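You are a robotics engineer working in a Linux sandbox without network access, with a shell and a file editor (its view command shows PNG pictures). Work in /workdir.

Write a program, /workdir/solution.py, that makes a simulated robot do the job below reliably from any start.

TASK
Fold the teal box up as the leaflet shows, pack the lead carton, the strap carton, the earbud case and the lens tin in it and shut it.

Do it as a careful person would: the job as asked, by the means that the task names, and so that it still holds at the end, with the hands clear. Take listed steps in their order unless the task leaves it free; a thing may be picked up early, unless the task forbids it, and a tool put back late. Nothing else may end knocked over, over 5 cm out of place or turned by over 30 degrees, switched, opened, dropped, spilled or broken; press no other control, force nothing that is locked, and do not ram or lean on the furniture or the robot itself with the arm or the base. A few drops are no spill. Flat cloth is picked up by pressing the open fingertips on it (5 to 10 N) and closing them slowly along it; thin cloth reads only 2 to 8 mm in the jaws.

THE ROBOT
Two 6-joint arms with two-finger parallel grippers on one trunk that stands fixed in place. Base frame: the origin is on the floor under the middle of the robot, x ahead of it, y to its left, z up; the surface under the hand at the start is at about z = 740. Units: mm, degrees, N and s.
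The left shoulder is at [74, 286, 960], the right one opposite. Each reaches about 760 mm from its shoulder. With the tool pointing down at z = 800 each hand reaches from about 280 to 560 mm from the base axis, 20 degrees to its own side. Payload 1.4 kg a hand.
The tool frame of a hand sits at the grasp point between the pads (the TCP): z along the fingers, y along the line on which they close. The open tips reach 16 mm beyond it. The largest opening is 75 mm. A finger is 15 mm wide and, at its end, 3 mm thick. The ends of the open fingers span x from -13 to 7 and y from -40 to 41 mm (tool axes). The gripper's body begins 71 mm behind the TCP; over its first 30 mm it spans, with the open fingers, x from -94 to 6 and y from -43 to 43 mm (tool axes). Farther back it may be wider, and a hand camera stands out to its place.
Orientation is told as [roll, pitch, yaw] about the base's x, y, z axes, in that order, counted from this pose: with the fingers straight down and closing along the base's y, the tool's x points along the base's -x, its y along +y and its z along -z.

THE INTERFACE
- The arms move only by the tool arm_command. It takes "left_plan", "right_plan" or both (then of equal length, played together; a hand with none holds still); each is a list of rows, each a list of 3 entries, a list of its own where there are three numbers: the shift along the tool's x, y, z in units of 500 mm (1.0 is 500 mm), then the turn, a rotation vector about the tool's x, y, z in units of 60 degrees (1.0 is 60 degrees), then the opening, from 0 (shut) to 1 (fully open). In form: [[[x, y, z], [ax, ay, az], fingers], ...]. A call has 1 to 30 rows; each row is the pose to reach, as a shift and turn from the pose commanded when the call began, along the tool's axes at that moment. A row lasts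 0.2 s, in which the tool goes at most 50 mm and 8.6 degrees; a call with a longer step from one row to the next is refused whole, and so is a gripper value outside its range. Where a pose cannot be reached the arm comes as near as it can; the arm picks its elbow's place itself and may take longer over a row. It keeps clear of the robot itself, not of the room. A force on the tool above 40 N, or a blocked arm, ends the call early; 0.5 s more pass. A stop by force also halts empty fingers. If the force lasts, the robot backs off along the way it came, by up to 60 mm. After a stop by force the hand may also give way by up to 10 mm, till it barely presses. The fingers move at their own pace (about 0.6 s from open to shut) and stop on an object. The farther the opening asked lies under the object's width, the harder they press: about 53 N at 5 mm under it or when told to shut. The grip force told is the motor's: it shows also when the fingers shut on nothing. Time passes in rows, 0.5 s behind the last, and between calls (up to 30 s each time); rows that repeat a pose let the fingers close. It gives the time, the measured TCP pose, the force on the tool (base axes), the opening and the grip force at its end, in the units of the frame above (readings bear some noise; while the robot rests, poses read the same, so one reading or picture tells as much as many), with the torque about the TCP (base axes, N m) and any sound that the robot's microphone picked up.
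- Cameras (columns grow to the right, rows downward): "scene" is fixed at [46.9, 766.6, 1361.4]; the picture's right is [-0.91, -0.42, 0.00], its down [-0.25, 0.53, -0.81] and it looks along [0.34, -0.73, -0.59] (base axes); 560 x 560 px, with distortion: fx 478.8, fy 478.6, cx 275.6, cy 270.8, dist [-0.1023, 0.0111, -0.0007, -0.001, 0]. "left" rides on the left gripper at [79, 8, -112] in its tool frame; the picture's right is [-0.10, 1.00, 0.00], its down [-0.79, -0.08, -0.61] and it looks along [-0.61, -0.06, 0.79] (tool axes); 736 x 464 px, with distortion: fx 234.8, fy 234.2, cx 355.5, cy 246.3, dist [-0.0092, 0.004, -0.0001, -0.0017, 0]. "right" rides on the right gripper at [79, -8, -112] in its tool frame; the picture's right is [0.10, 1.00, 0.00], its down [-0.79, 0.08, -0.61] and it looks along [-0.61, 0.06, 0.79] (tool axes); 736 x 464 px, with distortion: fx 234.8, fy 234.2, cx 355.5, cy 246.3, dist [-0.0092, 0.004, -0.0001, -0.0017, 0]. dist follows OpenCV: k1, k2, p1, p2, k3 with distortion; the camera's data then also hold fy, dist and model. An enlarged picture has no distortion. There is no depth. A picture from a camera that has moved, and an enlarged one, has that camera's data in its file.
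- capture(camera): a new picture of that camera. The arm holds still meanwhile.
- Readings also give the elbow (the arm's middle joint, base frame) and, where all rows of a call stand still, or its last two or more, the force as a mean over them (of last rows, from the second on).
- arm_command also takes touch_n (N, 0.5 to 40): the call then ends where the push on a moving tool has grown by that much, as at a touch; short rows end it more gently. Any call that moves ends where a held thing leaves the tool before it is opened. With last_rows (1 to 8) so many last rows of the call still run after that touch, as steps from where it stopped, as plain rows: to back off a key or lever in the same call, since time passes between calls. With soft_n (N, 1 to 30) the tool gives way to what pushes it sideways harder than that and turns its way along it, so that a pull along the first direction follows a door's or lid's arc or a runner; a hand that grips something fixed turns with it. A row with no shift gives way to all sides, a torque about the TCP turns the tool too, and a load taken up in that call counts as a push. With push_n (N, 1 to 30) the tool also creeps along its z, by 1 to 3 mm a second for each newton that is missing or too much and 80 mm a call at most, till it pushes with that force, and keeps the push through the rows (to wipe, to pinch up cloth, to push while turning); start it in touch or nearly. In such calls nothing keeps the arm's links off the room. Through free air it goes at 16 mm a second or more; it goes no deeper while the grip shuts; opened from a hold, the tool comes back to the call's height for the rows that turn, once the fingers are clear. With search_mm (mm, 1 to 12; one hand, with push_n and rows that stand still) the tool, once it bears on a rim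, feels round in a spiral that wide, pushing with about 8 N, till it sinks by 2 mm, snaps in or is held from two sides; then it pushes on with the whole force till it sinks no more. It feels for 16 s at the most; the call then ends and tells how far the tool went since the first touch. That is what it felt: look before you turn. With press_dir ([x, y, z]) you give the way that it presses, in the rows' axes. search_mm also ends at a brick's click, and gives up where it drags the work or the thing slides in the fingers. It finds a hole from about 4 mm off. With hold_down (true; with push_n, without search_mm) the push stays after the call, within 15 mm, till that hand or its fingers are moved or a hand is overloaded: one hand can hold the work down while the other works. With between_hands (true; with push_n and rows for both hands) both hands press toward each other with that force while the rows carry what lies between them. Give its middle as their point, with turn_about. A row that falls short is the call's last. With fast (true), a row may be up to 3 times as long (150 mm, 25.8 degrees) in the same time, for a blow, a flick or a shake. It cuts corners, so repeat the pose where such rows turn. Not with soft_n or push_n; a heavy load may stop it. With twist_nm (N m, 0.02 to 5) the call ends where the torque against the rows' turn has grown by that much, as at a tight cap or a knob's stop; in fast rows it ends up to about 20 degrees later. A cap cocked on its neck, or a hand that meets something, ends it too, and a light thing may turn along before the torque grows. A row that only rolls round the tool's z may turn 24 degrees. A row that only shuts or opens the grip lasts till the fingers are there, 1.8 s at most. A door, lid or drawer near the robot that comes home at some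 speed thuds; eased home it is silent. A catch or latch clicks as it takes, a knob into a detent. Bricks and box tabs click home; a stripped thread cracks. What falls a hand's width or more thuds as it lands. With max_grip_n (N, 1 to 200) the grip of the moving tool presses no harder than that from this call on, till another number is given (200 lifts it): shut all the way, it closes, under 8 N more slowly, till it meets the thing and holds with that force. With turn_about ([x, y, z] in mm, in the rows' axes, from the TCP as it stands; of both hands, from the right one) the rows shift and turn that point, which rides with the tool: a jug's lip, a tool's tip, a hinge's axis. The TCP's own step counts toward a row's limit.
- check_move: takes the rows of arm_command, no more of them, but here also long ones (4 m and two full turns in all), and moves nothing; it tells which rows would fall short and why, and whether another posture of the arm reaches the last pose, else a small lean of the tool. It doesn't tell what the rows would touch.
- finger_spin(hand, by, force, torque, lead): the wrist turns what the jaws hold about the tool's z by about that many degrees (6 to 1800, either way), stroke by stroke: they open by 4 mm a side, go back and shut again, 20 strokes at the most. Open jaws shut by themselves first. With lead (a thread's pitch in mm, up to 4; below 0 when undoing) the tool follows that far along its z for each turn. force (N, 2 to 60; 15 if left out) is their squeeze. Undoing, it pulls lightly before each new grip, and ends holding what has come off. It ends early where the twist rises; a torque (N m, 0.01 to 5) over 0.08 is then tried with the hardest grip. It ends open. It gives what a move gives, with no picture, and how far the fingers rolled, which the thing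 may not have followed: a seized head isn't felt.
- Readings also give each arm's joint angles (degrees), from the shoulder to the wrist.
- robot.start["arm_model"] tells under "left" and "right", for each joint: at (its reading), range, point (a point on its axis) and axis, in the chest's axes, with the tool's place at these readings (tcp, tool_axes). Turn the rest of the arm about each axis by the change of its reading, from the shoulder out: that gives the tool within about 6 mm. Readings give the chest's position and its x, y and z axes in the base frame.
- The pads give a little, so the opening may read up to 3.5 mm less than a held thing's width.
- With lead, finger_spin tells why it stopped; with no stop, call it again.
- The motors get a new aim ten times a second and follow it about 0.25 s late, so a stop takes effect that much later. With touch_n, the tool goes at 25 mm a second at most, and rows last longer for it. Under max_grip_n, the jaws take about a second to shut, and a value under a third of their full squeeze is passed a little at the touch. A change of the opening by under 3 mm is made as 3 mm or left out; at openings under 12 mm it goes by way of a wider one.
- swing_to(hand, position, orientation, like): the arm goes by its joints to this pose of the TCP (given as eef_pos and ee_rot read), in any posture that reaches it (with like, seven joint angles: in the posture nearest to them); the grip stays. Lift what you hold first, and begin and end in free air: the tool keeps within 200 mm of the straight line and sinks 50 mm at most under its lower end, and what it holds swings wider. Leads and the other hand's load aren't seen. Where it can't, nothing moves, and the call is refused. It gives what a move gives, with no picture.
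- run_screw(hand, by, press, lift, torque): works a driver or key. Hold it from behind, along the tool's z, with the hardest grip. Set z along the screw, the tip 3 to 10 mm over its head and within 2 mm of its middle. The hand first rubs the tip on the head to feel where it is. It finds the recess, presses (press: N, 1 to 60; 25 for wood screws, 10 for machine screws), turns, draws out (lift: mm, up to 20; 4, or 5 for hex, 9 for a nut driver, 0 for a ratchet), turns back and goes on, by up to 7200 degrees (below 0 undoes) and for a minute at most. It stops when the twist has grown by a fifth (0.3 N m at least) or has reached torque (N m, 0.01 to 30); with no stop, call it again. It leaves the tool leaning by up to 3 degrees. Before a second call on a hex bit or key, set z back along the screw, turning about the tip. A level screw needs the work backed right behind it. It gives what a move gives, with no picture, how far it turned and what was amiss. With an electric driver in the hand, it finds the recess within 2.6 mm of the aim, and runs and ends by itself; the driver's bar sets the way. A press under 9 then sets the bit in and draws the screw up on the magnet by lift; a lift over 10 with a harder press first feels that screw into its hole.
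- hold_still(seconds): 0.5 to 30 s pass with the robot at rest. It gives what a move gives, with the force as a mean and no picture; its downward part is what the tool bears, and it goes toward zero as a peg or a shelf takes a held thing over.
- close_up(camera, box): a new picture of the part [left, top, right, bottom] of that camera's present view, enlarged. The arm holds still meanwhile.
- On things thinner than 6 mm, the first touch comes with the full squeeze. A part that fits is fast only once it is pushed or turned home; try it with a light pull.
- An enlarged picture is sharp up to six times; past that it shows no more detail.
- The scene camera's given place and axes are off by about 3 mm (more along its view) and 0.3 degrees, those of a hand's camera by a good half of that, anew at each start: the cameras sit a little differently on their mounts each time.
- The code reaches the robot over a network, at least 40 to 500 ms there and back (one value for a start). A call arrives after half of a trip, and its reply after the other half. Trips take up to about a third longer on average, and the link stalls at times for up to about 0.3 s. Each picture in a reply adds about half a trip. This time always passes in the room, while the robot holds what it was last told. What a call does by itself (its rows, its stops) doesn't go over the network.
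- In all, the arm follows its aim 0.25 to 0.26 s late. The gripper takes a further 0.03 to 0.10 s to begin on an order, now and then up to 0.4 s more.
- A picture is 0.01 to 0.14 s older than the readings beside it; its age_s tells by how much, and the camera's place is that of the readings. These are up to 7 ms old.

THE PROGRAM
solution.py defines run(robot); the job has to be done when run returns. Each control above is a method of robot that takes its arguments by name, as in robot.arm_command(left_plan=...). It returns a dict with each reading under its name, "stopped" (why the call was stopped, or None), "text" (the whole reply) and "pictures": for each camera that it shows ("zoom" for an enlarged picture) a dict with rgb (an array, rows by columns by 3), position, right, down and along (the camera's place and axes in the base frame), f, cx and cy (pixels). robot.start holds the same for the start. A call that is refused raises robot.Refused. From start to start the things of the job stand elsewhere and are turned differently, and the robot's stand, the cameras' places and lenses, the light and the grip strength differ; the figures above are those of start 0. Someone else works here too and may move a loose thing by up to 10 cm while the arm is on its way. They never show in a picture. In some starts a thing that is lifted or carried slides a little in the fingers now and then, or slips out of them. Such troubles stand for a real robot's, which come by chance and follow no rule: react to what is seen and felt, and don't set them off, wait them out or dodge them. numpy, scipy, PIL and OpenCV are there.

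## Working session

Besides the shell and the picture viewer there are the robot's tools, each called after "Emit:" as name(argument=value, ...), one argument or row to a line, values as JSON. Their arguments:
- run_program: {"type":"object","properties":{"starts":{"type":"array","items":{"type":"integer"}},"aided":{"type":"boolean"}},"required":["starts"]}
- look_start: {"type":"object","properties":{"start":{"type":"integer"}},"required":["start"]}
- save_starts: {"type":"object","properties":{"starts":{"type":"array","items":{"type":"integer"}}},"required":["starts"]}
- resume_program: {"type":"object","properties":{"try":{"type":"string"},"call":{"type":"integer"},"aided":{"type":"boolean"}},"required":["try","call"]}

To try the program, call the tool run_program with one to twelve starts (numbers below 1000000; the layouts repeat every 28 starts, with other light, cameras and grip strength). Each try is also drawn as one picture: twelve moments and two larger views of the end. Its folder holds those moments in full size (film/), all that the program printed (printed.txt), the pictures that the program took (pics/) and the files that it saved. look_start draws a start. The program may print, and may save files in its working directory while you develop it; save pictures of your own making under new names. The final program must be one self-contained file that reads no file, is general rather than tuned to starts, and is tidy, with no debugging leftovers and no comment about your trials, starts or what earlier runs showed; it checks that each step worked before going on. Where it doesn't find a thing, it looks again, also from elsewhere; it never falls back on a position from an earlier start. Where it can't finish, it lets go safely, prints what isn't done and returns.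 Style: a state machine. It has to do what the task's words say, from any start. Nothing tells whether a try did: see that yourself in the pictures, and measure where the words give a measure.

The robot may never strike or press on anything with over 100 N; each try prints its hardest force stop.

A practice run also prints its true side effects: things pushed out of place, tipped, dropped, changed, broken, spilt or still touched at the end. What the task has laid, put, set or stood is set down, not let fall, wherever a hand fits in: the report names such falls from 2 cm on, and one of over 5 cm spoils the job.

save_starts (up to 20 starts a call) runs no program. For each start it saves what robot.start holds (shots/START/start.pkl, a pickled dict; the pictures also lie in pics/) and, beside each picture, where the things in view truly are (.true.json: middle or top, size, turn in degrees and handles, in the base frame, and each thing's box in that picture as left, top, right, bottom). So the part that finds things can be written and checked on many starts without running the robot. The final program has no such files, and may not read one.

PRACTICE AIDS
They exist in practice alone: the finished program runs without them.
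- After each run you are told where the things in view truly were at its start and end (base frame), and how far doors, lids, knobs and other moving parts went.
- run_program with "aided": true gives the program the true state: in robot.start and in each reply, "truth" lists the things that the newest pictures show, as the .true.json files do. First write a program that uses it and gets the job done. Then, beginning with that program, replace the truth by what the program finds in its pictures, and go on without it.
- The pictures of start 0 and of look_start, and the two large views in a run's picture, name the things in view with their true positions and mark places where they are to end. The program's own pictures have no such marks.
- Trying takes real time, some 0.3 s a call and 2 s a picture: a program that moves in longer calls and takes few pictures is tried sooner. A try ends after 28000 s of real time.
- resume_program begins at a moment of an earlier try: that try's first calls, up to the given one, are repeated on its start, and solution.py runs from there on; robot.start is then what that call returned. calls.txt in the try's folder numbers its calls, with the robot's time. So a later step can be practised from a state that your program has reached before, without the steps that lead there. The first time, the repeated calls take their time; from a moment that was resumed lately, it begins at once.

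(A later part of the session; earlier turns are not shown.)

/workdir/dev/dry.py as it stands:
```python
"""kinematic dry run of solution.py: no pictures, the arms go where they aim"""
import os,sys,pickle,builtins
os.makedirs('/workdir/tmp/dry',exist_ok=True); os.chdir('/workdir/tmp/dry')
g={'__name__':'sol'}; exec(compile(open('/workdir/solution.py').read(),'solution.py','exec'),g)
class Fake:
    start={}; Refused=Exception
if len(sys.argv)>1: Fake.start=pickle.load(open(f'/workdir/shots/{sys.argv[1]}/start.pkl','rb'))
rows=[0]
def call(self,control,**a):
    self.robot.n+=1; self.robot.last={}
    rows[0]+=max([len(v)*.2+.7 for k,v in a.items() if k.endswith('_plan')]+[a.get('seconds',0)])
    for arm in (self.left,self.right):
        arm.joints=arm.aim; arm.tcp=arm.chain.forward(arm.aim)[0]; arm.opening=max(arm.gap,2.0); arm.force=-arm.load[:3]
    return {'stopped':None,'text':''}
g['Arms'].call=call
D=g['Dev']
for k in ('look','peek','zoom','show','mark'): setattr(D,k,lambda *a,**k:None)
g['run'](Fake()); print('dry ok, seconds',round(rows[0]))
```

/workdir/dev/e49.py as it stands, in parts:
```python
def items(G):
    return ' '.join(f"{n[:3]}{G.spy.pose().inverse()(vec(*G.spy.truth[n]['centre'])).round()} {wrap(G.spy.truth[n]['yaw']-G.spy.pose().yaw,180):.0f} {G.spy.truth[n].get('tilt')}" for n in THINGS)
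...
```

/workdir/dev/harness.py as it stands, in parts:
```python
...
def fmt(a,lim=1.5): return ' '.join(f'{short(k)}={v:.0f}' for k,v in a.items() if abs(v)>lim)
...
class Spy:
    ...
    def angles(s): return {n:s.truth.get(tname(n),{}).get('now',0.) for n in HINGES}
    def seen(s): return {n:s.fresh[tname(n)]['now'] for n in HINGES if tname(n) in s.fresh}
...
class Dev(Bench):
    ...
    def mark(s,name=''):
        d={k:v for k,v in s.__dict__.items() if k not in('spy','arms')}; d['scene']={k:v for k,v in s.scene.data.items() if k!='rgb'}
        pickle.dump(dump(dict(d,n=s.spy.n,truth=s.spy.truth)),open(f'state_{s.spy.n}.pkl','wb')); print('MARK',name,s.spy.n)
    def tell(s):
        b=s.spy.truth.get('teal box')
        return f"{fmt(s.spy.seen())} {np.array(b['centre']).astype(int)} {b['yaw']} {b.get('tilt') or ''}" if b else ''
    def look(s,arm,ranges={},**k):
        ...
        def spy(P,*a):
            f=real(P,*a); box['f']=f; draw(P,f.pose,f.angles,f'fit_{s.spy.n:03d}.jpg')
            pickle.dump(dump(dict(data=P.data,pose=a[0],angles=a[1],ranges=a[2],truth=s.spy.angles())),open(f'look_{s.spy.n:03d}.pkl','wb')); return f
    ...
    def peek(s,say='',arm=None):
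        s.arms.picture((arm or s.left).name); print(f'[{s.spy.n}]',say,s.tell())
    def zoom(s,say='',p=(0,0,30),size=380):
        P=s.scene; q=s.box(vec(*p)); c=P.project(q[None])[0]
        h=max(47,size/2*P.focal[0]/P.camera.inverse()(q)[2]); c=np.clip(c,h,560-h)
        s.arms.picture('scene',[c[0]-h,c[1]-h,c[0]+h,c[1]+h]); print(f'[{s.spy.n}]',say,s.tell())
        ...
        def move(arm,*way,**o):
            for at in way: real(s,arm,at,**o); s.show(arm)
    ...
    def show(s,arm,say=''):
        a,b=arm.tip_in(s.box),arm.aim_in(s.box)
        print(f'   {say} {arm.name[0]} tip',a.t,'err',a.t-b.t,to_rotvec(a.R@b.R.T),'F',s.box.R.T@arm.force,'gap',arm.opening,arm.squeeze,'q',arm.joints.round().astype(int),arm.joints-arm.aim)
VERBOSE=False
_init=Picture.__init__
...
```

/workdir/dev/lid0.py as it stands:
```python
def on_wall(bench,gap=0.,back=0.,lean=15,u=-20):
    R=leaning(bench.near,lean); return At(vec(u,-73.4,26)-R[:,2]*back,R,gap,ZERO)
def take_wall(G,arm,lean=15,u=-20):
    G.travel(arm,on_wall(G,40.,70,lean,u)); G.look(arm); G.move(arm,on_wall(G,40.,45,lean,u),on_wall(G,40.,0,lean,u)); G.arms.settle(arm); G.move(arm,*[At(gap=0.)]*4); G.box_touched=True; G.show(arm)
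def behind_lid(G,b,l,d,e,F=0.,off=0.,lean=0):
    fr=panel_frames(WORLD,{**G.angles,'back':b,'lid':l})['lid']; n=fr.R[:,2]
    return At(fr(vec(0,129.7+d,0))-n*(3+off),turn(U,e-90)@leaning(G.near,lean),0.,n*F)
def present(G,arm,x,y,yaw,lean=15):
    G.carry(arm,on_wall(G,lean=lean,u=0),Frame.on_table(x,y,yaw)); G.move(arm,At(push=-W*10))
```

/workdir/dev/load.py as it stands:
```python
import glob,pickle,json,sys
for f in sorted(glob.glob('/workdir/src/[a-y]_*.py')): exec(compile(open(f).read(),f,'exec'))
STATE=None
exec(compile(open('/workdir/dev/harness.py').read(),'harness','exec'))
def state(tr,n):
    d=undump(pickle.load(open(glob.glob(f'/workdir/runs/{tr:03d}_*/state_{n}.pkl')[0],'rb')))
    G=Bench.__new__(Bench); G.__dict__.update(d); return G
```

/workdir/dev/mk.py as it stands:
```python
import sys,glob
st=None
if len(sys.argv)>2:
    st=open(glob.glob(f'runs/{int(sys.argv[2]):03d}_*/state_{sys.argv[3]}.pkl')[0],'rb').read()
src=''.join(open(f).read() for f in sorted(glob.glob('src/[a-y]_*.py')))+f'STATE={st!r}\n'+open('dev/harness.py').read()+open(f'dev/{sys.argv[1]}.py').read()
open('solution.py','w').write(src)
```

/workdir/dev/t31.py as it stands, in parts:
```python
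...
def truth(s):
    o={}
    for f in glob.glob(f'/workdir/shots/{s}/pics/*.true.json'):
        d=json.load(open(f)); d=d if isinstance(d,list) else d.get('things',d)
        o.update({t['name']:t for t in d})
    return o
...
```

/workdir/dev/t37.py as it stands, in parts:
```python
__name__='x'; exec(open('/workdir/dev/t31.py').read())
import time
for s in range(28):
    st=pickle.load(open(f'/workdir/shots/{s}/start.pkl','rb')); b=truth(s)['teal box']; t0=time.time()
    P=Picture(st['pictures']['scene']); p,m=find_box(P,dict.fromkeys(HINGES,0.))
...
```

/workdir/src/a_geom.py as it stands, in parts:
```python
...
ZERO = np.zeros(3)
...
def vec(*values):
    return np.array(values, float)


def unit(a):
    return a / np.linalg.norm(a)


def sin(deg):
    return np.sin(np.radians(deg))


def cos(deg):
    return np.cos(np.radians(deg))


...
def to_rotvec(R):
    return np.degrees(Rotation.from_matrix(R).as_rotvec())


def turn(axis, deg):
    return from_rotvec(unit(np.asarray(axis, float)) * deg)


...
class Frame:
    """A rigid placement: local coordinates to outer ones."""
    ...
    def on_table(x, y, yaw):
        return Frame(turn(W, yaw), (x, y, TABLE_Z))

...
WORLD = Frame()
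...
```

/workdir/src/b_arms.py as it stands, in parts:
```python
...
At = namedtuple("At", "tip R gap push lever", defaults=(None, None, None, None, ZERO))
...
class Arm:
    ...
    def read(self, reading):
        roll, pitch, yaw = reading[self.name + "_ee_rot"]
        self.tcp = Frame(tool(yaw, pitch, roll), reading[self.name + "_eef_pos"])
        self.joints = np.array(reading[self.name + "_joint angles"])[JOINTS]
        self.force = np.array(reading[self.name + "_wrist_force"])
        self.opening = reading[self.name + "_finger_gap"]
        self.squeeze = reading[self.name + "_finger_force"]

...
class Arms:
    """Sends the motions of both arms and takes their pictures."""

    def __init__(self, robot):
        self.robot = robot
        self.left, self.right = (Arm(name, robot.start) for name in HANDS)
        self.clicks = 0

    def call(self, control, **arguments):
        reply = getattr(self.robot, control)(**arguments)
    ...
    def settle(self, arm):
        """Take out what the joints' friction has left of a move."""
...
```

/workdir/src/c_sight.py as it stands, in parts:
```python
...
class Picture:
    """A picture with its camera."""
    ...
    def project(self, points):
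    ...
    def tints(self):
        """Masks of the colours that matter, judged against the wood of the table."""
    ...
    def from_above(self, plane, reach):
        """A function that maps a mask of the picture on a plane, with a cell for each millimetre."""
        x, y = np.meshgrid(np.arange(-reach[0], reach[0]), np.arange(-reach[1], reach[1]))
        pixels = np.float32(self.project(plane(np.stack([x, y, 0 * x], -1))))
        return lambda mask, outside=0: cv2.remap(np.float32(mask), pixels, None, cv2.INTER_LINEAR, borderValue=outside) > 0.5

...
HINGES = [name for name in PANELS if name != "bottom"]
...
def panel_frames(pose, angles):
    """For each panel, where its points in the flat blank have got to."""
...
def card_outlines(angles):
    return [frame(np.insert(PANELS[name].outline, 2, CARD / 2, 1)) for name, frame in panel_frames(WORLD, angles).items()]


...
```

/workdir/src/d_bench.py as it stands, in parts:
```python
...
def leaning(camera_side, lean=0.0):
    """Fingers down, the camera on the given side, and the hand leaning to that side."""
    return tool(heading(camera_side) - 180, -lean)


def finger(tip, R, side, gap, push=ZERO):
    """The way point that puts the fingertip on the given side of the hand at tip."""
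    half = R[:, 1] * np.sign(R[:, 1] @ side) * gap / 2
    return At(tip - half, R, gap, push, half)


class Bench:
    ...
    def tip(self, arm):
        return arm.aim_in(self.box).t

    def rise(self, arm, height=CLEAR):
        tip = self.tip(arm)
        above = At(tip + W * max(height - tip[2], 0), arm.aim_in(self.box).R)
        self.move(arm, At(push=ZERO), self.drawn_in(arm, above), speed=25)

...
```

Emit:
resume_program(
  try="096_start26",
  call=573,
  aided=true,
)

```text
start 26: the program ran to its end; ended at 1059 s after 22 calls; force stops 0; side effects: order box lid is still touched; picture: runs/098_start26/film.png
truly, at the start (base frame, mm): teal box middle [451.0, 101.0, 741.0], turned 1.0 degrees; lead carton middle [348.0, -240.0, 750.0], turned 31.0 degrees; teal box inside top [451.0, 102.0, 743.0], turned 1.0 degrees; strap carton middle [307.0, -84.0, 748.0], turned 18.0 degrees; earbud case middle [502.0, -375.0, 750.0], turned 60.0 degrees; lens tin middle [497.0, -198.0, 749.0], turned 52.0 degrees; teal box left front ear middle [331.0, -5.0, 741.0], turned to -0.0 degrees (shut 90.0, open 0.0); teal box left side middle [328.0, 98.0, 741.0], turned to 0.0 degrees (shut 90.0, open 0.0); teal box front wall middle [454.0, -3.0, 741.0], turned to -0.0 degrees (shut 90.0, open 0.0); teal box left back ear middle [326.0, 200.0, 741.0], turned to 0.0 degrees (shut 90.0, open 0.0); teal box wall top middle [455.0, -32.0, 741.0], turned to -0.0 degrees (shut 90.0, open 0.0); teal box inner wall middle [455.0, -62.0, 741.0], turned to -0.0 degrees (shut 90.0, open 0.0); teal box back wall middle [449.0, 204.0, 741.0], turned to -0.0 degrees (shut 90.0, open 0.0); yellow lead middle [337.0, -535.0, 742.0]; small yellow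 plug middle [457.0, -511.0, 744.0], turned -90.0 degrees; teal box left lid wing middle [334.0, 302.0, 741.0], turned to 0.0 degrees (shut 90.0, open 0.0)
truly, at the end (base frame, mm): teal box middle [426.0, -35.0, 741.0], turned -1.0 degrees; earbud case middle [384.0, -4.0, 753.0], turned 179.0 degrees; teal box wall top middle [424.0, -109.0, 795.0], turned to 83.9 degrees (shut 90.0, open 0.0); teal box lid flap middle [424.0, -119.0, 792.0], turned to 44.4 degrees (shut 90.0, open 0.0); teal box lid middle [426.0, -30.0, 800.0], turned to 84.8 degrees (shut 90.0, open 0.0); teal box inner wall middle [424.0, -105.0, 769.0], turned to 95.2 degrees (shut 90.0, open 0.0); teal box front wall middle [424.0, -112.0, 768.0], turned to 89.5 degrees (shut 90.0, open 0.0); teal box left front ear middle [356.0, -107.0, 768.0], turned to 89.6 degrees (shut 90.0, open 0.0); teal box back wall middle [428.0, 41.0, 768.0], turned to 90.5 degrees (shut 90.0, open 0.0); teal box left back ear middle [360.0, 40.0, 768.0], turned to 90.0 degrees (shut 90.0, open 0.0); teal box left lid wing middle [333.0, -33.0, 781.0], turned to 87.8 degrees (shut 90.0, open 0.0); teal box right side middle [523.0, -38.0, 768.0], turned to 89.0 degrees (shut 90.0, open 0.0); teal box left side middle [329.0, -33.0, 768.0], turned to 89.2 degrees (shut 90.0, open 0.0); leaflet middle [718.0, 178.0, 873.0], turned -96.0 degrees; small yellow plug middle [457.0, -511.0, 744.0], turned -90.0 degrees; yellow lead middle [337.0, -535.0, 742.0]
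truly, parts that move: teal box left front ear turns from 90 (shut) to 0 (open) degrees: -0 at the start, -0 to 89.6 on the way, 89.6 at the end; teal box left side turns from 90 (shut) to 0 (open) degrees: 0 at the start, 0 to 89.2 on the way, 89.2 at the end; teal box front wall turns from 90 (shut) to 0 (open) degrees: -0 at the start, -0 to 89.5 on the way, 89.5 at the end; teal box left back ear turns from 90 (shut) to 0 (open) degrees: 0 at the start, 0 to 90.1 on the way, 90 at the end; teal box wall top turns from 90 (shut) to 0 (open) degrees: -0 at the start, -0 to 84 on the way, 83.9 at the end; teal box inner wall turns from 90 (shut) to 0 (open) degrees: -0 at the start, -0 to 95.2 on the way, 95.2 at the end; teal box back wall turns from 90 (shut) to 0 (open) degrees: -0 at the start, -0 to 90.5 on the way, 90.5 at the end; teal box left lid wing turns from 90 (shut) to 0 (open) degrees: 0 at the start, 0 to 87.8 on the way, 87.8 at the end
89 [426 -35 741] -2.0 
MARK  581
[584] facing front=90 top=84 inner=95 back=90 lid=83 flap=53 LS=89 LW=88 LFE=90 LBE=90 RS=89 [426 -35 741] -2.0 
    l tip [14.8 40.8 78. ] err [ 14.8 -12.6  24.1] [-3.3 -4.8 -1.1] F [-0.3  2.4  4.3] gap 69.8 0.1 q [ 26  31 125 -30  68  46] [ 0.1 -0.7 -1.  -4.  -1.3  0.3]
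    r tip [ -2.9 -73.6  96.3] err [-2.9  1.7  0.7] [0.3 0.7 0.4] F [-0.9 -0.7  2.8] gap 0.0 43.8 q [  3  32 125 -13  31  33] [ 0.2 -0.1 -0.1  0.8 -0.4  0. ]
[586] [66. 72.  2.] front=90 top=84 inner=95 back=90 lid=83 flap=53 LS=89 LW=88 LFE=90 LBE=90 RS=89 [426 -35 741] -2.0 
MARK  586
    l tip [11.2 35.3 78.8] err [ 11.2 -17.9  25.4] [-3.7 -4.6 -1.9] F [-0.1  1.5  0.7] gap 70.0 0.1 q [ 27  31 125 -29  69  46] [ 0.7 -0.9 -1.  -3.9 -1.6  0.5]
    r tip [ -2.3 -63.6  91.7] err [-2.3  5.5  4.8] [0.9 0.1 1.1] F [ 0.2 -0.5  1.7] gap 0.0 43.8 q [  4  33 126 -17  31  35] [ 0.7 -0.3 -0.2 -0.  -0.9  0.6]
[588] [67 88  3] front=90 top=84 inner=95 back=90 lid=83 flap=53 LS=89 LW=88 LFE=90 LBE=90 RS=89 [426 -35 741] -2.0 
MARK  588
    l tip [ 8.8 31.4 79.3] err [  8.8 -21.7  26.3] [-4.2 -4.1 -2.5] F [-0.2  0.8  0.9] gap 70.0 0.1 q [ 28  31 124 -28  68  46] [ 1.  -0.8 -1.2 -3.8 -2.4  0.7]
    r tip [ -4.  -52.3  86.4] err [-4.   8.8  5.8] [ 1.5 -0.2  1.8] F [ 0.6 -0.6  1.8] gap 0.0 44.1 q [  6  35 126 -22  31  38] [ 1.1 -0.1 -0.1 -0.9 -1.5  0.7]
[590] [ 68. 104.   4.] front=90 top=84 inner=95 back=90 lid=83 flap=53 LS=89 LW=88 LFE=90 LBE=90 RS=89 [426 -35 741] -2.0 
MARK  590
    l tip [ 6.6 26.2 77. ] err [  6.6 -26.   26.2] [-5.2 -3.7 -3.2] F [-0.   0.8  1.4] gap 66.8 0.1 q [ 29  30 122 -24  71  45] [ 1.1 -0.7 -1.2 -4.2 -3.3  0.9]
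    r tip [ -5.6 -54.6  71.5] err [-5.6  8.3  3.1] [1.2 0.3 1.8] F [-3.  -0.1  1.9] gap 0.0 43.8 q [  6  38 126 -23  31  37] [ 1.1  0.   0.  -0.2 -1.4  0.3]
[592] [ 73. 104.   4.] front=90 top=84 inner=95 back=90 lid=83 flap=53 LS=89 LW=88 LFE=90 LBE=90 RS=89 [426 -35 741] -1.0 
MARK  592
    l tip [ 6.4 24.3 74.5] err [  6.4 -27.2  25.9] [-5.3 -3.8 -3.2] F [-0.7  1.   2.9] gap 66.8 0.0 q [ 31  30 121 -20  74  43] [ 1.2 -0.7 -0.9 -4.5 -3.3  0.7]
    r tip [ -2.1 -53.7  67.3] err [-2.1 11.  11.1] [ 2.2 -1.   2.6] F [-2.8  0.2  3.8] gap 0.0 44.0 q [  6  40 125 -25  30  37] [ 1.2 -0.4 -0.7 -0.5 -2.5  0.5]
[594] [ 78. 102.   4.] front=90 top=84 inner=95 back=90 lid=85 flap=44 LS=89 LW=88 LFE=90 LBE=90 RS=89 [426 -35 741] -1.0 
MARK  594
[595]  front=90 top=84 inner=95 back=90 lid=85 flap=44 LS=89 LW=88 LFE=90 LBE=90 RS=89 [426 -35 741] -1.0
```

```bash
cd /workdir; head -8 runs/098_start26/printed.txt; cat dev/sheet.py; python3 dev/sheet.py 98 zoom 0:2 420
```

```text
    l tip [-2.1 27.  85.4] err [-2.1 -3.9  1.7] [-0.8 -0.  -0.7] F [-0.2 -1.9  2.4] gap 0.0 43.4 q [ 30  27 121 -16  73  47] [ 0.2 -0.   0.2 -0.6 -0.9  0.1]
    l tip [13.3 45.9 78.8] err [13.3 -9.8 23.2] [-3.1 -4.7 -1.1] F [-1.6  0.6  9.6] gap 73.0 0.1 q [ 25  31 126 -32  67  47] [-0.2 -0.9 -0.4 -4.3 -1.5  0.2]
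[577] saddle front=90 top=84 back=90 lid=79 flap=53 LS=89 LW=88 LBE=90 [426 -35 741] -2.0 
    l tip [14.5 42.8 76.9] err [ 14.5 -10.8  22.7] [-2.5 -4.4 -0.8] F [-0.2  1.1  8.9] gap 69.5 0.1 q [ 26  31 125 -30  68  47] [ 0.2 -0.9 -1.2 -2.9 -0.7  0.1]
[580] r 74 0.67 lid=65 flap=52 | true front=90 top=84 back=90 lid=80 flap=53 LS=89 LW=88 LBE=90 [426 -35 741] -2.0 
[581]  front=90 top=84 inner=95 back=90 lid=81 flap=53 LS=89 LW=88 LFE=90 LBE=90 RS=89 [426 -35 741] -2.0 
MARK  581
[584] facing front=90 top=84 inner=95 back=90 lid=83 flap=53 LS=89 LW=88 LFE=90 LBE=90 RS=89 [426 -35 741] -2.0 
import sys,glob,cv2,numpy as np
d=glob.glob(f'runs/{int(sys.argv[1]):03d}_*')[0]
kind=sys.argv[2] if len(sys.argv)>2 else 'zoom'
fs=sorted(f for f in glob.glob(d+'/pics/*.png') if any(k in f.split('/')[-1] for k in kind.split(',')) and not f.split('/')[-1].startswith('000'))
if len(sys.argv)>3: fs=eval('fs['+sys.argv[3]+']') if ':' in sys.argv[3] else [fs[int(i)] for i in sys.argv[3].split(',')]
H=int(sys.argv[4]) if len(sys.argv)>4 else 380
ims=[]
for f in fs:
    im=cv2.imread(f); im=cv2.resize(im,(int(im.shape[1]*H/im.shape[0]),H),interpolation=cv2.INTER_AREA); im=((im/255.)**.8*255).astype(np.uint8)
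    cv2.putText(im,f.split('/')[-1][:-4],(4,16),0,.55,(0,255,255),2); ims.append(im)
rows=[[]]
for im in ims:
    if sum(i.shape[1] for i in rows[-1])+im.shape[1]>1560: rows.append([])
    rows[-1].append(im)
rows=[np.hstack(r) for r in rows]; W=max(r.shape[1] for r in rows)
cv2.imwrite('tmp/a.png',np.vstack([np.pad(r,((0,0),(0,W-r.shape[1]),(0,0))) for r in rows]))
```

View /workdir/tmp/a.png

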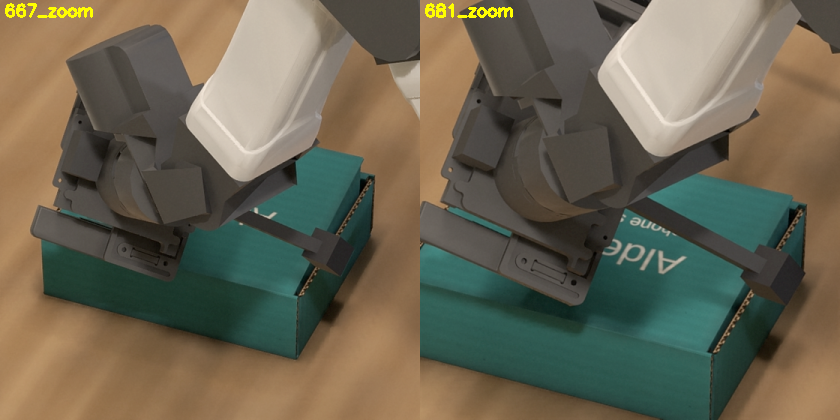

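```bash
cd /workdir; cat dev/lid0.py > dev/e53.py; cat >> dev/e53.py <<'E'
def run(robot):
    G=Dev(robot); R=G.right; L=G.left; b0=G.angles['back']
    Rs=turn(U,90-28)@leaning(G.near,15)
    def on_flap(th,ph,F=0.,off=0.,r=33):
        fr=panel_frames(WORLD,{**G.angles,'back':88,'lid':th,'flap':ph})['flap']; n=fr.R[:,2]
        return At(fr(vec(0,272.6+r,0))-n*(off+2),Rs,0.,V*F)
    def saddle(th,N,F=0.,off=0.,d=50,gap=72.):
        fr=panel_frames(WORLD,{**G.angles,'back':90,'lid':th})['lid']; n=fr.R[:,2]
        top=fr(vec(0,129.7+d,0)); e=np.degrees(np.arcsin((79+off-top[1])/gap))
        a=finger(top,turn(U,e-90)@leaning(G.near,30),-V,gap,n*N-V*F)
        return a._replace(lever=a.lever*(N-F)/max(N+F,1e-6))
    def bl(*x,down=0,**k):
        a=behind_lid(G,*x,lean=30,**k); return a._replace(push=a.push-W*down)
    w=[(b0,10,66,22,0),(60,14,60,25,1.5),(75,18,55,28,2.5),(90,25,52,32,2.5)]
    G.arms.move(G.box,{L:[bl(*x,down=x[4]*.2) for x in w],R:[At(push=V*x[4]*sin(x[0]+x[1])) for x in w]},speed=6); G.show(L)
    a=saddle(25,2.5,0,16); top=a.tip+unit(a.lever)*36
    G.move(L,*[finger(top,a.R,-V,g,a.push) for g in (18,36,54,72)],speed=5); G.show(L); G.peek('open',R)
    w=[(40,2.5,0,12),(52,2.2,0,7),(63,1.8,0.5,2)]
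    G.arms.move(G.box,{L:[saddle(*x) for x in w],R:[At(push=V*x[1]*cos(x[0])) for x in w]},speed=4); G.show(L); G.peek('saddle',R)
    G.move(R,At(vec(0,-125,50),push=ZERO),At(vec(0,-135,100))); G.box_touched=True; G.angles.update(back=88,lid=65); G.zoom(p=(0,0,50),size=300)
    G.look(R,{'lid':(45,80),'flap':(40,70)}); G.mark()
    t0=63; p0=G.angles['flap']
    G.move(R,on_flap(G.angles['lid'],p0,off=10)); G.arms.settle(R); G.peek('facing',R)
    for w in ([(t0,p0,0),(t0+1,72,1.5)],[(t0+2,88,3)],[(67,104,4.5)],[(73,104,4.5)],[(78,102,4.5)]):
        G.arms.move(G.box,{L:[saddle(t,1.6+.2*(t-68)*(t>68),.5+F*.8) for t,p,F in w],R:[on_flap(t,p,F) for t,p,F in w]},speed=3); G.show(L); G.show(R); G.peek(str(np.round(w[-1])),R); G.mark()
    G.zoom(p=(0,-40,50),size=240)
E
python3 dev/mk.py e53 96 563 && python3 dev/dry.py
cat > dev/out.py <<'E'
import sys,glob,re
d=sorted(glob.glob('/workdir/runs/*_start*'))[-1] if len(sys.argv)<2 else glob.glob(f'/workdir/runs/{int(sys.argv[1]):03d}_*')[0]
t=open(d+'/printed.txt').read(); print(t[:int(sys.argv[2])] if len(sys.argv)>2 else t)
E
python3 - <<'E'
p='/workdir/dev/harness.py'; s=open(p).read()
s=s.replace("""return f"{fmt(s.spy.seen())} ""","""return f"{fmt({k:v for k,v in s.spy.seen().items() if k in SHOWN})} """)
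s=s.replace("VERBOSE=False","VERBOSE=False; SHOWN=HINGES")
s=s.replace(""",'gap',arm.opening,arm.squeeze,'q',arm.joints.round().astype(int),arm.joints-arm.aim)""",""",'gap',arm.opening)""").replace(""",to_rotvec(a.R@b.R.T),'F'""",""",'F'""")
open(p,'w').write(s)
E
echo "SHOWN=('back','lid','flap')" >> dev/e53.py; python3 dev/mk.py e53 96 563
```

```text
dry ok, seconds 23
```

Emit:
resume_program(
  try="096_start26",
  call=563,
  aided=true,
)

```text
start 26: the program ran to its end; ended at 1050 s after 22 calls; force stops 0; side effects: order box lid is still touched; order box flap is still touched; picture: runs/099_start26/film.png
truly, at the start (base frame, mm): teal box middle [451.0, 101.0, 741.0], turned 1.0 degrees; lead carton middle [348.0, -240.0, 750.0], turned 31.0 degrees; teal box inside top [451.0, 102.0, 743.0], turned 1.0 degrees; strap carton middle [307.0, -84.0, 748.0], turned 18.0 degrees; earbud case middle [502.0, -375.0, 750.0], turned 60.0 degrees; lens tin middle [497.0, -198.0, 749.0], turned 52.0 degrees; teal box left front ear middle [331.0, -5.0, 741.0], turned to -0.0 degrees (shut 90.0, open 0.0); teal box left side middle [328.0, 98.0, 741.0], turned to 0.0 degrees (shut 90.0, open 0.0); teal box front wall middle [454.0, -3.0, 741.0], turned to -0.0 degrees (shut 90.0, open 0.0); teal box left back ear middle [326.0, 200.0, 741.0], turned to 0.0 degrees (shut 90.0, open 0.0); teal box wall top middle [455.0, -32.0, 741.0], turned to -0.0 degrees (shut 90.0, open 0.0); teal box inner wall middle [455.0, -62.0, 741.0], turned to -0.0 degrees (shut 90.0, open 0.0); teal box back wall middle [449.0, 204.0, 741.0], turned to -0.0 degrees (shut 90.0, open 0.0); yellow lead middle [337.0, -535.0, 742.0]; small yellow plug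 middle [457.0, -511.0, 744.0], turned -90.0 degrees; teal box left lid wing middle [334.0, 302.0, 741.0], turned to 0.0 degrees (shut 90.0, open 0.0)
truly, at the end (base frame, mm): teal box middle [423.0, -53.0, 741.0], turned -2.0 degrees; lead carton middle [462.0, -79.0, 753.0], turned -1.0 degrees; earbud case middle [381.0, -21.0, 753.0], turned 179.0 degrees; lens tin middle [463.0, -18.0, 752.0], turned 123.0 degrees; teal box wall top middle [420.0, -127.0, 795.0], turned to 83.6 degrees (shut 90.0, open 0.0); teal box inner wall middle [420.0, -123.0, 769.0], turned to 95.6 degrees (shut 90.0, open 0.0); teal box back wall middle [426.0, 23.0, 768.0], turned to 90.5 degrees (shut 90.0, open 0.0); teal box lid flap middle [421.0, -116.0, 849.0], turned to 78.7 degrees (shut 90.0, open 0.0); teal box front wall middle [420.0, -130.0, 768.0], turned to 89.5 degrees (shut 90.0, open 0.0); teal box lid middle [424.0, -39.0, 830.0], turned to 59.8 degrees (shut 90.0, open 0.0); teal box left front ear middle [353.0, -124.0, 768.0], turned to 89.6 degrees (shut 90.0, open 0.0); teal box left back ear middle [358.0, 22.0, 768.0], turned to 90.0 degrees (shut 90.0, open 0.0); teal box right back ear middle [493.0, 17.0, 768.0], turned to 90.0 degrees (shut 90.0, open 0.0); teal box left lid wing middle [330.0, -49.0, 814.0], turned to 87.3 degrees (shut 90.0, open 0.0); teal box right lid wing middle [516.0, -56.0, 814.0], turned to 87.2 degrees (shut 90.0, open 0.0); teal box left side middle [326.0, -50.0, 768.0], turned to 89.2 degrees (shut 90.0, open 0.0)
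truly, parts that move: teal box left front ear turns from 90 (shut) to 0 (open) degrees: -0 at the start, -0 to 89.6 on the way, 89.6 at the end; teal box left side turns from 90 (shut) to 0 (open) degrees: 0 at the start, 0 to 89.2 on the way, 89.2 at the end; teal box front wall turns from 90 (shut) to 0 (open) degrees: -0 at the start, -0 to 89.5 on the way, 89.5 at the end; teal box left back ear turns from 90 (shut) to 0 (open) degrees: 0 at the start, 0 to 90.1 on the way, 90 at the end; teal box wall top turns from 90 (shut) to 0 (open) degrees: -0 at the start, -0 to 84.4 on the way, 83.6 at the end; teal box inner wall turns from 90 (shut) to 0 (open) degrees: -0 at the start, -0 to 95.6 on the way, 95.6 at the end; teal box back wall turns from 90 (shut) to 0 (open) degrees: -0 at the start, -0 to 90.5 on the way, 90.5 at the end; teal box left lid wing turns from 90 (shut) to 0 (open) degrees: 0 at the start, 0 to 87.3 on the way, 87.3 at the end
    l tip [ -2.2  58.2 101.3] err [-2.1 -0.4 -2.1] F [-0.1  2.1 -1.7] gap 0.0
    l tip [-1.8 70.7 75.7] err [-1.7 -5.2  5.9] F [ 0.3 -0.6  3.5] gap 72.5
[566] open back=90 lid=27 flap=53 [424 -34 741] 0.0 
    l tip [ 3.2 57.9 55.1] err [3.3 1.1 3.4] F [-3.   5.5  5.1] gap 72.5
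[568] saddle back=90 lid=54 flap=53 [425 -35 741] -1.0 
[570]  back=90 lid=53 flap=53 [425 -38 741] -1.0 
[571] r 176 0.85 lid=56 flap=55 | true back=90 lid=53 flap=53 [425 -38 741] -1.0 
MARK  571
[574] facing back=90 lid=53 flap=53 [425 -38 741] -1.0 
    l tip [ 0.  56.9 48.2] err [ 0.   1.2 -2. ] F [-1.6  3.5  1.4] gap 72.5
    r tip [  0.6 -73.2 104.6] err [0.6 0.6 3.6] F [ 0.4 -2.2  3.1] gap 0.0
[576] [64. 72.  2.] back=90 lid=60 flap=75 [425 -41 741] -1.0 
MARK  576
    l tip [-0.2 56.1 47.7] err [-0.2  0.7 -1.9] F [-2.2  4.2 -0.1] gap 72.5
    r tip [  0.2 -66.7  97. ] err [0.3 1.1 5. ] F [ 0.1 -4.6  2.8] gap 0.0
[578] [65 88  3] back=90 lid=61 flap=90 [425 -41 741] -1.0 
MARK  578
    l tip [-0.1 55.7 47.6] err [-0.1  0.7 -0.7] F [-1.5  4.7  0.4] gap 72.5
    r tip [ -1.  -57.8  88.3] err [-1.   2.8  5.3] F [ 0.4 -3.7  2.6] gap 0.0
[580] [ 67. 104.   4.] back=90 lid=61 flap=110 [425 -41 741] -1.0 
MARK  580
    l tip [-0.6 45.7 50.7] err [-0.6 -8.4  6.3] F [ 0.9  3.5 -1.1] gap 72.5
    r tip [ -3.9 -58.7  71.9] err [-3.9  4.2  3.5] F [-1.3 -1.4  1.6] gap 0.0
[582] [ 73. 104.   4.] back=90 lid=57 flap=89 [423 -53 741] -2.0 
MARK  582
    l tip [-0.8 44.6 47.7] err [-0.8 -8.9  6.9] F [-1.   3.9  3.8] gap 72.5
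    r tip [ -4.1 -58.9  59.6] err [-4.1  5.8  3.4] F [-2.7 -1.9  2. ] gap 0.0
[584] [ 78. 102.   4.] back=90 lid=60 flap=79 [423 -53 741] -2.0 
MARK  584
[585]  back=90 lid=60 flap=79 [423 -53 741] -2.0
```

```bash
cd /workdir; python3 - <<'E'
s=open('dev/e53.py').read()
a=s.index("    w=[(b0,10,66"); 
s=s[:a]+'''    told=63
    for k in range(3):
        t0=G.angles['lid']
        if abs(t0-65)<3: break
        told+=(65-t0)*.9; G.move(L,saddle(told,1.8,.5,2),speed=3); G.angles['lid']=65; G.box_touched=True; G.look(R,{'lid':(50,80),'flap':(40,70)})
    G.mark(); p0=G.angles['flap']; t0=G.angles['lid']; r=28
    G.move(R,on_flap(t0,p0,off=10,r=r)); G.arms.settle(R); G.peek('facing',R)
    for w in ([(t0,p0,0),(t0+.5,72,1.5)],[(t0+1,88,3)],[(68,104,4.5)],[(73,104,4.5)],[(78,102,4.5)]):
        G.arms.move(G.box,{L:[saddle(t+told-t0,1.8+.3*(t-68)*(t>68),.5+F*.7,2) for t,p,F in w],R:[on_flap(t,p,F,r=r) for t,p,F in w]},speed=3); G.show(L); G.show(R); G.peek(str(np.round(w[-1])),R); G.mark()
    G.zoom(p=(0,-40,50),size=240)
    G.arms.move(G.box,{L:[saddle(85+told-t0,8,1,2)],R:[At(G.tip(R)+vec(0,-30,25),push=ZERO)]},speed=6); G.peek('right off',R); G.mark()
    G.move(L,saddle(90+told-t0,14,1,2),speed=4); G.peek(f'{G.arms.clicks}',R)
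    G.mark(); G.arms.call('hold_still',seconds=6)
    G.move(L,At(push=ZERO),At(G.tip(L)+vec(0,40,50))); G.rise(L,200); G.arms.call('hold_still',seconds=2); G.peek('free',R); G.arms.call('hold_still',seconds=20); G.zoom(p=(0,0,50),size=300)
SHOWN=('back','lid','flap')
'''
open('dev/e54.py','w').write(s)
E
python3 dev/mk.py e54 99 571 && python3 dev/dry.py
```

```text
dry ok, seconds 46
```

Emit:
resume_program(
  try="099_start26",
  call=571,
  aided=true,
)

```text
start 26: the program ran to its end; ended at 1091 s after 29 calls; force stops 0; side effects: none; picture: runs/100_start26/film.png
truly, at the start (base frame, mm): teal box middle [451.0, 101.0, 741.0], turned 1.0 degrees; lead carton middle [348.0, -240.0, 750.0], turned 31.0 degrees; teal box inside top [451.0, 102.0, 743.0], turned 1.0 degrees; strap carton middle [307.0, -84.0, 748.0], turned 18.0 degrees; earbud case middle [502.0, -375.0, 750.0], turned 60.0 degrees; lens tin middle [497.0, -198.0, 749.0], turned 52.0 degrees; teal box left front ear middle [331.0, -5.0, 741.0], turned to -0.0 degrees (shut 90.0, open 0.0); teal box left side middle [328.0, 98.0, 741.0], turned to 0.0 degrees (shut 90.0, open 0.0); teal box front wall middle [454.0, -3.0, 741.0], turned to -0.0 degrees (shut 90.0, open 0.0); teal box left back ear middle [326.0, 200.0, 741.0], turned to 0.0 degrees (shut 90.0, open 0.0); teal box wall top middle [455.0, -32.0, 741.0], turned to -0.0 degrees (shut 90.0, open 0.0); teal box inner wall middle [455.0, -62.0, 741.0], turned to -0.0 degrees (shut 90.0, open 0.0); teal box back wall middle [449.0, 204.0, 741.0], turned to -0.0 degrees (shut 90.0, open 0.0); yellow lead middle [337.0, -535.0, 742.0]; small yellow plug middle [457.0, -511.0, 744.0], turned -90.0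 degrees; teal box left lid wing middle [334.0, 302.0, 741.0], turned to 0.0 degrees (shut 90.0, open 0.0)
truly, at the end (base frame, mm): teal box middle [430.0, -56.0, 741.0], turned -1.0 degrees; teal box wall top middle [429.0, -130.0, 795.0], turned to 83.3 degrees (shut 90.0, open 0.0); teal box front wall middle [429.0, -133.0, 768.0], turned to 89.6 degrees (shut 90.0, open 0.0); teal box inner wall middle [429.0, -126.0, 769.0], turned to 96.9 degrees (shut 90.0, open 0.0); teal box lid flap middle [429.0, -122.0, 766.0], turned to 83.6 degrees (shut 90.0, open 0.0); teal box lid middle [430.0, -49.0, 791.0], turned to 94.9 degrees (shut 90.0, open 0.0); teal box left lid wing middle [337.0, -50.0, 771.0], turned to 88.1 degrees (shut 90.0, open 0.0); teal box left side middle [333.0, -54.0, 768.0], turned to 89.8 degrees (shut 90.0, open 0.0); teal box right lid wing middle [523.0, -53.0, 771.0], turned to 88.1 degrees (shut 90.0, open 0.0); teal box right side middle [527.0, -58.0, 768.0], turned to 89.8 degrees (shut 90.0, open 0.0); teal box back wall middle [431.0, 22.0, 768.0], turned to 87.8 degrees (shut 90.0, open 0.0); teal box left back ear middle [364.0, 19.0, 768.0], turned to 89.5 degrees (shut 90.0, open 0.0); leaflet middle [718.0, 178.0, 873.0], turned -96.0 degrees; pocket power bank middle [573.0, -565.0, 771.0], turned -90.0 degrees
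truly, parts that move: teal box left front ear turns from 90 (shut) to 0 (open) degrees: -0 at the start, -0 to 89.6 on the way, 89.6 at the end; teal box left side turns from 90 (shut) to 0 (open) degrees: 0 at the start, 0 to 89.8 on the way, 89.8 at the end; teal box front wall turns from 90 (shut) to 0 (open) degrees: -0 at the start, -0 to 89.6 on the way, 89.6 at the end; teal box left back ear turns from 90 (shut) to 0 (open) degrees: 0 at the start, 0 to 90.1 on the way, 89.5 at the end; teal box wall top turns from 90 (shut) to 0 (open) degrees: -0 at the start, -0 to 84.4 on the way, 83.3 at the end; teal box inner wall turns from 90 (shut) to 0 (open) degrees: -0 at the start, -0 to 96.9 on the way, 96.9 at the end; teal box back wall turns from 90 (shut) to 0 (open) degrees: -0 at the start, -0 to 90.5 on the way, 87.8 at the end; teal box left lid wing turns from 90 (shut) to 0 (open) degrees: 0 at the start, 0 to 88.1 on the way, 88.1 at the end
[573] r 157 0.85 lid=61 flap=58 | true back=90 lid=59 flap=53 [426 -45 741] -1.0 
[575] r 133 0.84 lid=65 flap=60 | true back=90 lid=62 flap=53 [427 -49 741] -1.0 
MARK  575
[578] facing back=90 lid=62 flap=53 [428 -49 741] -1.0 
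    l tip [ 1.  54.6 45.6] err [ 1.  -0.3  1.6] F [-1.9  3.4  3. ] gap 72.5
    r tip [  2.  -72.5 103.7] err [ 2.  -1.4  2.2] F [-0.4 -2.9  2.4] gap 0.0
[580] [65. 72.  2.] back=90 lid=66 flap=63 [428 -52 741] -1.0 
MARK  580
    l tip [ 0.9 54.4 45.3] err [ 0.9 -0.4  1.6] F [-3.7  5.7  4.6] gap 72.5
    r tip [  1.9 -67.7  98.7] err [ 1.9 -1.9  3.9] F [-0.3 -4.2  2.8] gap 0.0
[582] [66. 88.  3.] back=90 lid=67 flap=80 [428 -52 741] -1.0 
MARK  582
    l tip [ 1.2 55.  43.6] err [1.2 0.5 1.6] F [-2.7  6.3  3.4] gap 72.5
    r tip [  5.6 -62.1  92.8] err [ 5.6 -1.9  7.3] F [-0.5 -6.   3.9] gap 0.0
[584] [ 68. 104.   4.] back=86 lid=74 flap=88 [429 -52 741] -1.0 
MARK  584
    l tip [ 1.4 55.4 41.3] err [1.5 1.3 3.2] F [-4.   8.6  7.5] gap 72.5
    r tip [  6.9 -66.   81.2] err [ 6.9 -3.5  7.8] F [-0.7 -7.3  5. ] gap 0.0
[586] [ 73. 104.   4.] back=86 lid=76 flap=88 [428 -52 741] -1.0 
MARK  586
    l tip [ 1.4 55.3 33.2] err [ 1.4  1.4 -0.9] F [-2.9  4.7  5.8] gap 72.5
    r tip [  1.6 -66.4  63.9] err [ 1.6 -1.8  2.8] F [-1.7 -5.3  2.2] gap 0.0
[588] [ 78. 102.   4.] back=87 lid=84 flap=92 [428 -51 741] -1.0 
MARK  588
[589]  back=87 lid=84 flap=92 [428 -51 741] -1.0 
[591] right off back=88 lid=94 flap=85 [428 -51 741] -1.0 
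MARK  591
[593] 0 back=88 lid=95 flap=84 [430 -56 741] -1.0 
MARK  593
[598] free back=88 lid=95 flap=84 [430 -56 741] -1.0 
[600]  back=88 lid=95 flap=84 [430 -56 741] -1.0
```

```bash
cd /workdir; python3 dev/sheet.py 100 zoom 0:2 420
```

```text
(no output)
```

View /workdir/tmp/a.png

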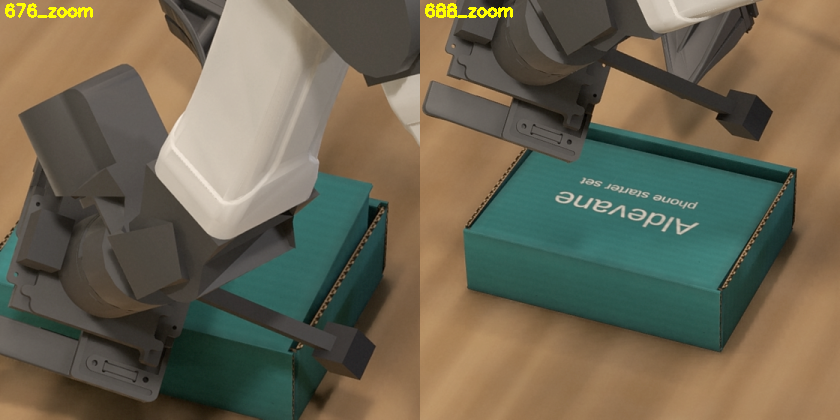

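```bash
cd /workdir; cat > dev/t38.py <<'E'
__name__='x'; exec(open('/workdir/dev/t31.py').read())
ims=[]
for s in range(28):
    st=pickle.load(open(f'/workdir/shots/{s}/start.pkl','rb')); T=truth(s); b=T['teal box']; F=Frame.on_table(*b['centre'][:2],b['yaw'])
    P=Picture(st['pictures']['scene']); view=P.from_above(Frame.on_table(500,50,0),(400,550))
    m=view(P.tints()['wood']|(P.teal>.25)); pts=F(np.concatenate(card_outlines(dict.fromkeys(HINGES,0.))))
    rows=m[300:1000]; share=rows.mean(0); edge=100+np.argmax(share>.35)
    lf=T.get('leaflet',{}); side=F(vec((-148.5,25,0),(148.5,25,0)))[:,0].min()
    print(s,'edge',edge,'box',F.t[:2].astype(int),round(b['yaw']),'minx',int(pts[:,0].min()),'side',int(side-edge),'maxx',int(pts[:,0].max()),'leaflet',lf.get('centre'),lf.get('yaw'),lf.get('size'))
    x,y=np.meshgrid(np.arange(100,900,4),np.arange(-500,600,4)); px=np.float32(P.project(np.stack([x,y,0*x+740],-1)))
    im=cv2.remap(P.rgb[...,::-1].copy(),px,None,1); mm=m[::4,::4]; im=np.where(mm[...,None],im//2+np.uint8([0,70,0]),np.clip(im*1.5,0,255).astype(np.uint8))
    im=np.ascontiguousarray(im.transpose(1,0,2)[::-1,::-1]); im=cv2.resize(im,None,fx=.8,fy=.8); cv2.putText(im,str(s),(4,16),0,.55,(0,255,255),1); ims.append(im)
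cv2.imwrite('tmp/a.png',np.vstack([np.hstack(ims[k:k+7]) for k in range(0,28,7)]))
E
python3 dev/t38.py
```

```text
0 edge 250 box [411  96] 8 minx 241 side 10 maxx 572 leaflet None None None
1 edge 244 box [479 168] 34 minx 228 side 97 maxx 666 leaflet None None None
2 edge 265 box [443 135] 21 minx 227 side 30 maxx 620 leaflet None None None
3 edge 247 box [432 239] 16 minx 233 side 35 maxx 604 leaflet None None None
4 edge 291 box [455 130] 7 minx 289 side 13 maxx 614 leaflet None None None
5 edge 246 box [412 183] -2 minx 261 side 18 maxx 562 leaflet None None None
6 edge 353 box [526  80] 18 minx 320 side 24 maxx 700 leaflet None None None
7 edge 248 box [505 202] -168 minx 337 side 116 maxx 689 leaflet None None None
8 edge 300 box [489 246] 3 minx 336 side 39 maxx 641 leaflet None None None
9 edge 297 box [458  20] 14 minx 266 side 10 maxx 627 leaflet None None None
10 edge 302 box [523 106] 16 minx 324 side 71 maxx 695 leaflet None None None
11 edge 294 box [506 214] -18 minx 331 side 78 maxx 711 leaflet None None None
12 edge 256 box [436 150] -14 minx 266 side 41 maxx 627 leaflet None None None
13 edge 247 box [408 222] -2 minx 257 side 13 maxx 558 leaflet None None None
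14 edge 351 box [552 134] 28 minx 316 side 58 maxx 735 leaflet None None None
15 edge 307 box [503 228] -13 minx 334 side 56 maxx 691 leaflet None None None
16 edge 243 box [389 210] 11 minx 208 side -4 maxx 554 leaflet None None None
17 edge 296 box [465 149] 31 minx 221 side 28 maxx 650 leaflet None None None
18 edge 154 box [454 106] 170 minx 277 side 149 maxx 618 leaflet None None None
19 edge 281 box [423 229] 1 minx 273 side -6 maxx 572 leaflet None None None
20 edge 204 box [411 226] 19 minx 202 side 58 maxx 586 leaflet None None None
21 edge 196 box [425  74] -12 minx 257 side 88 maxx 609 leaflet None None None
22 edge 247 box [392 174] -23 minx 212 side 18 maxx 613 leaflet None None None
23 edge 278 box [429 115] 12 minx 244 side 0 maxx 596 leaflet None None None
24 edge 156 box [366 320] 29 minx 127 side 67 maxx 549 leaflet None None None
25 edge 346 box [491  51] 2 minx 340 side -4 maxx 641 leaflet None None None
26 edge 191 box [451 101] 1 minx 301 side 111 maxx 600 leaflet None None None
27 edge 248 box [482 164] 12 minx 297 side 83 maxx 649 leaflet None None None
```

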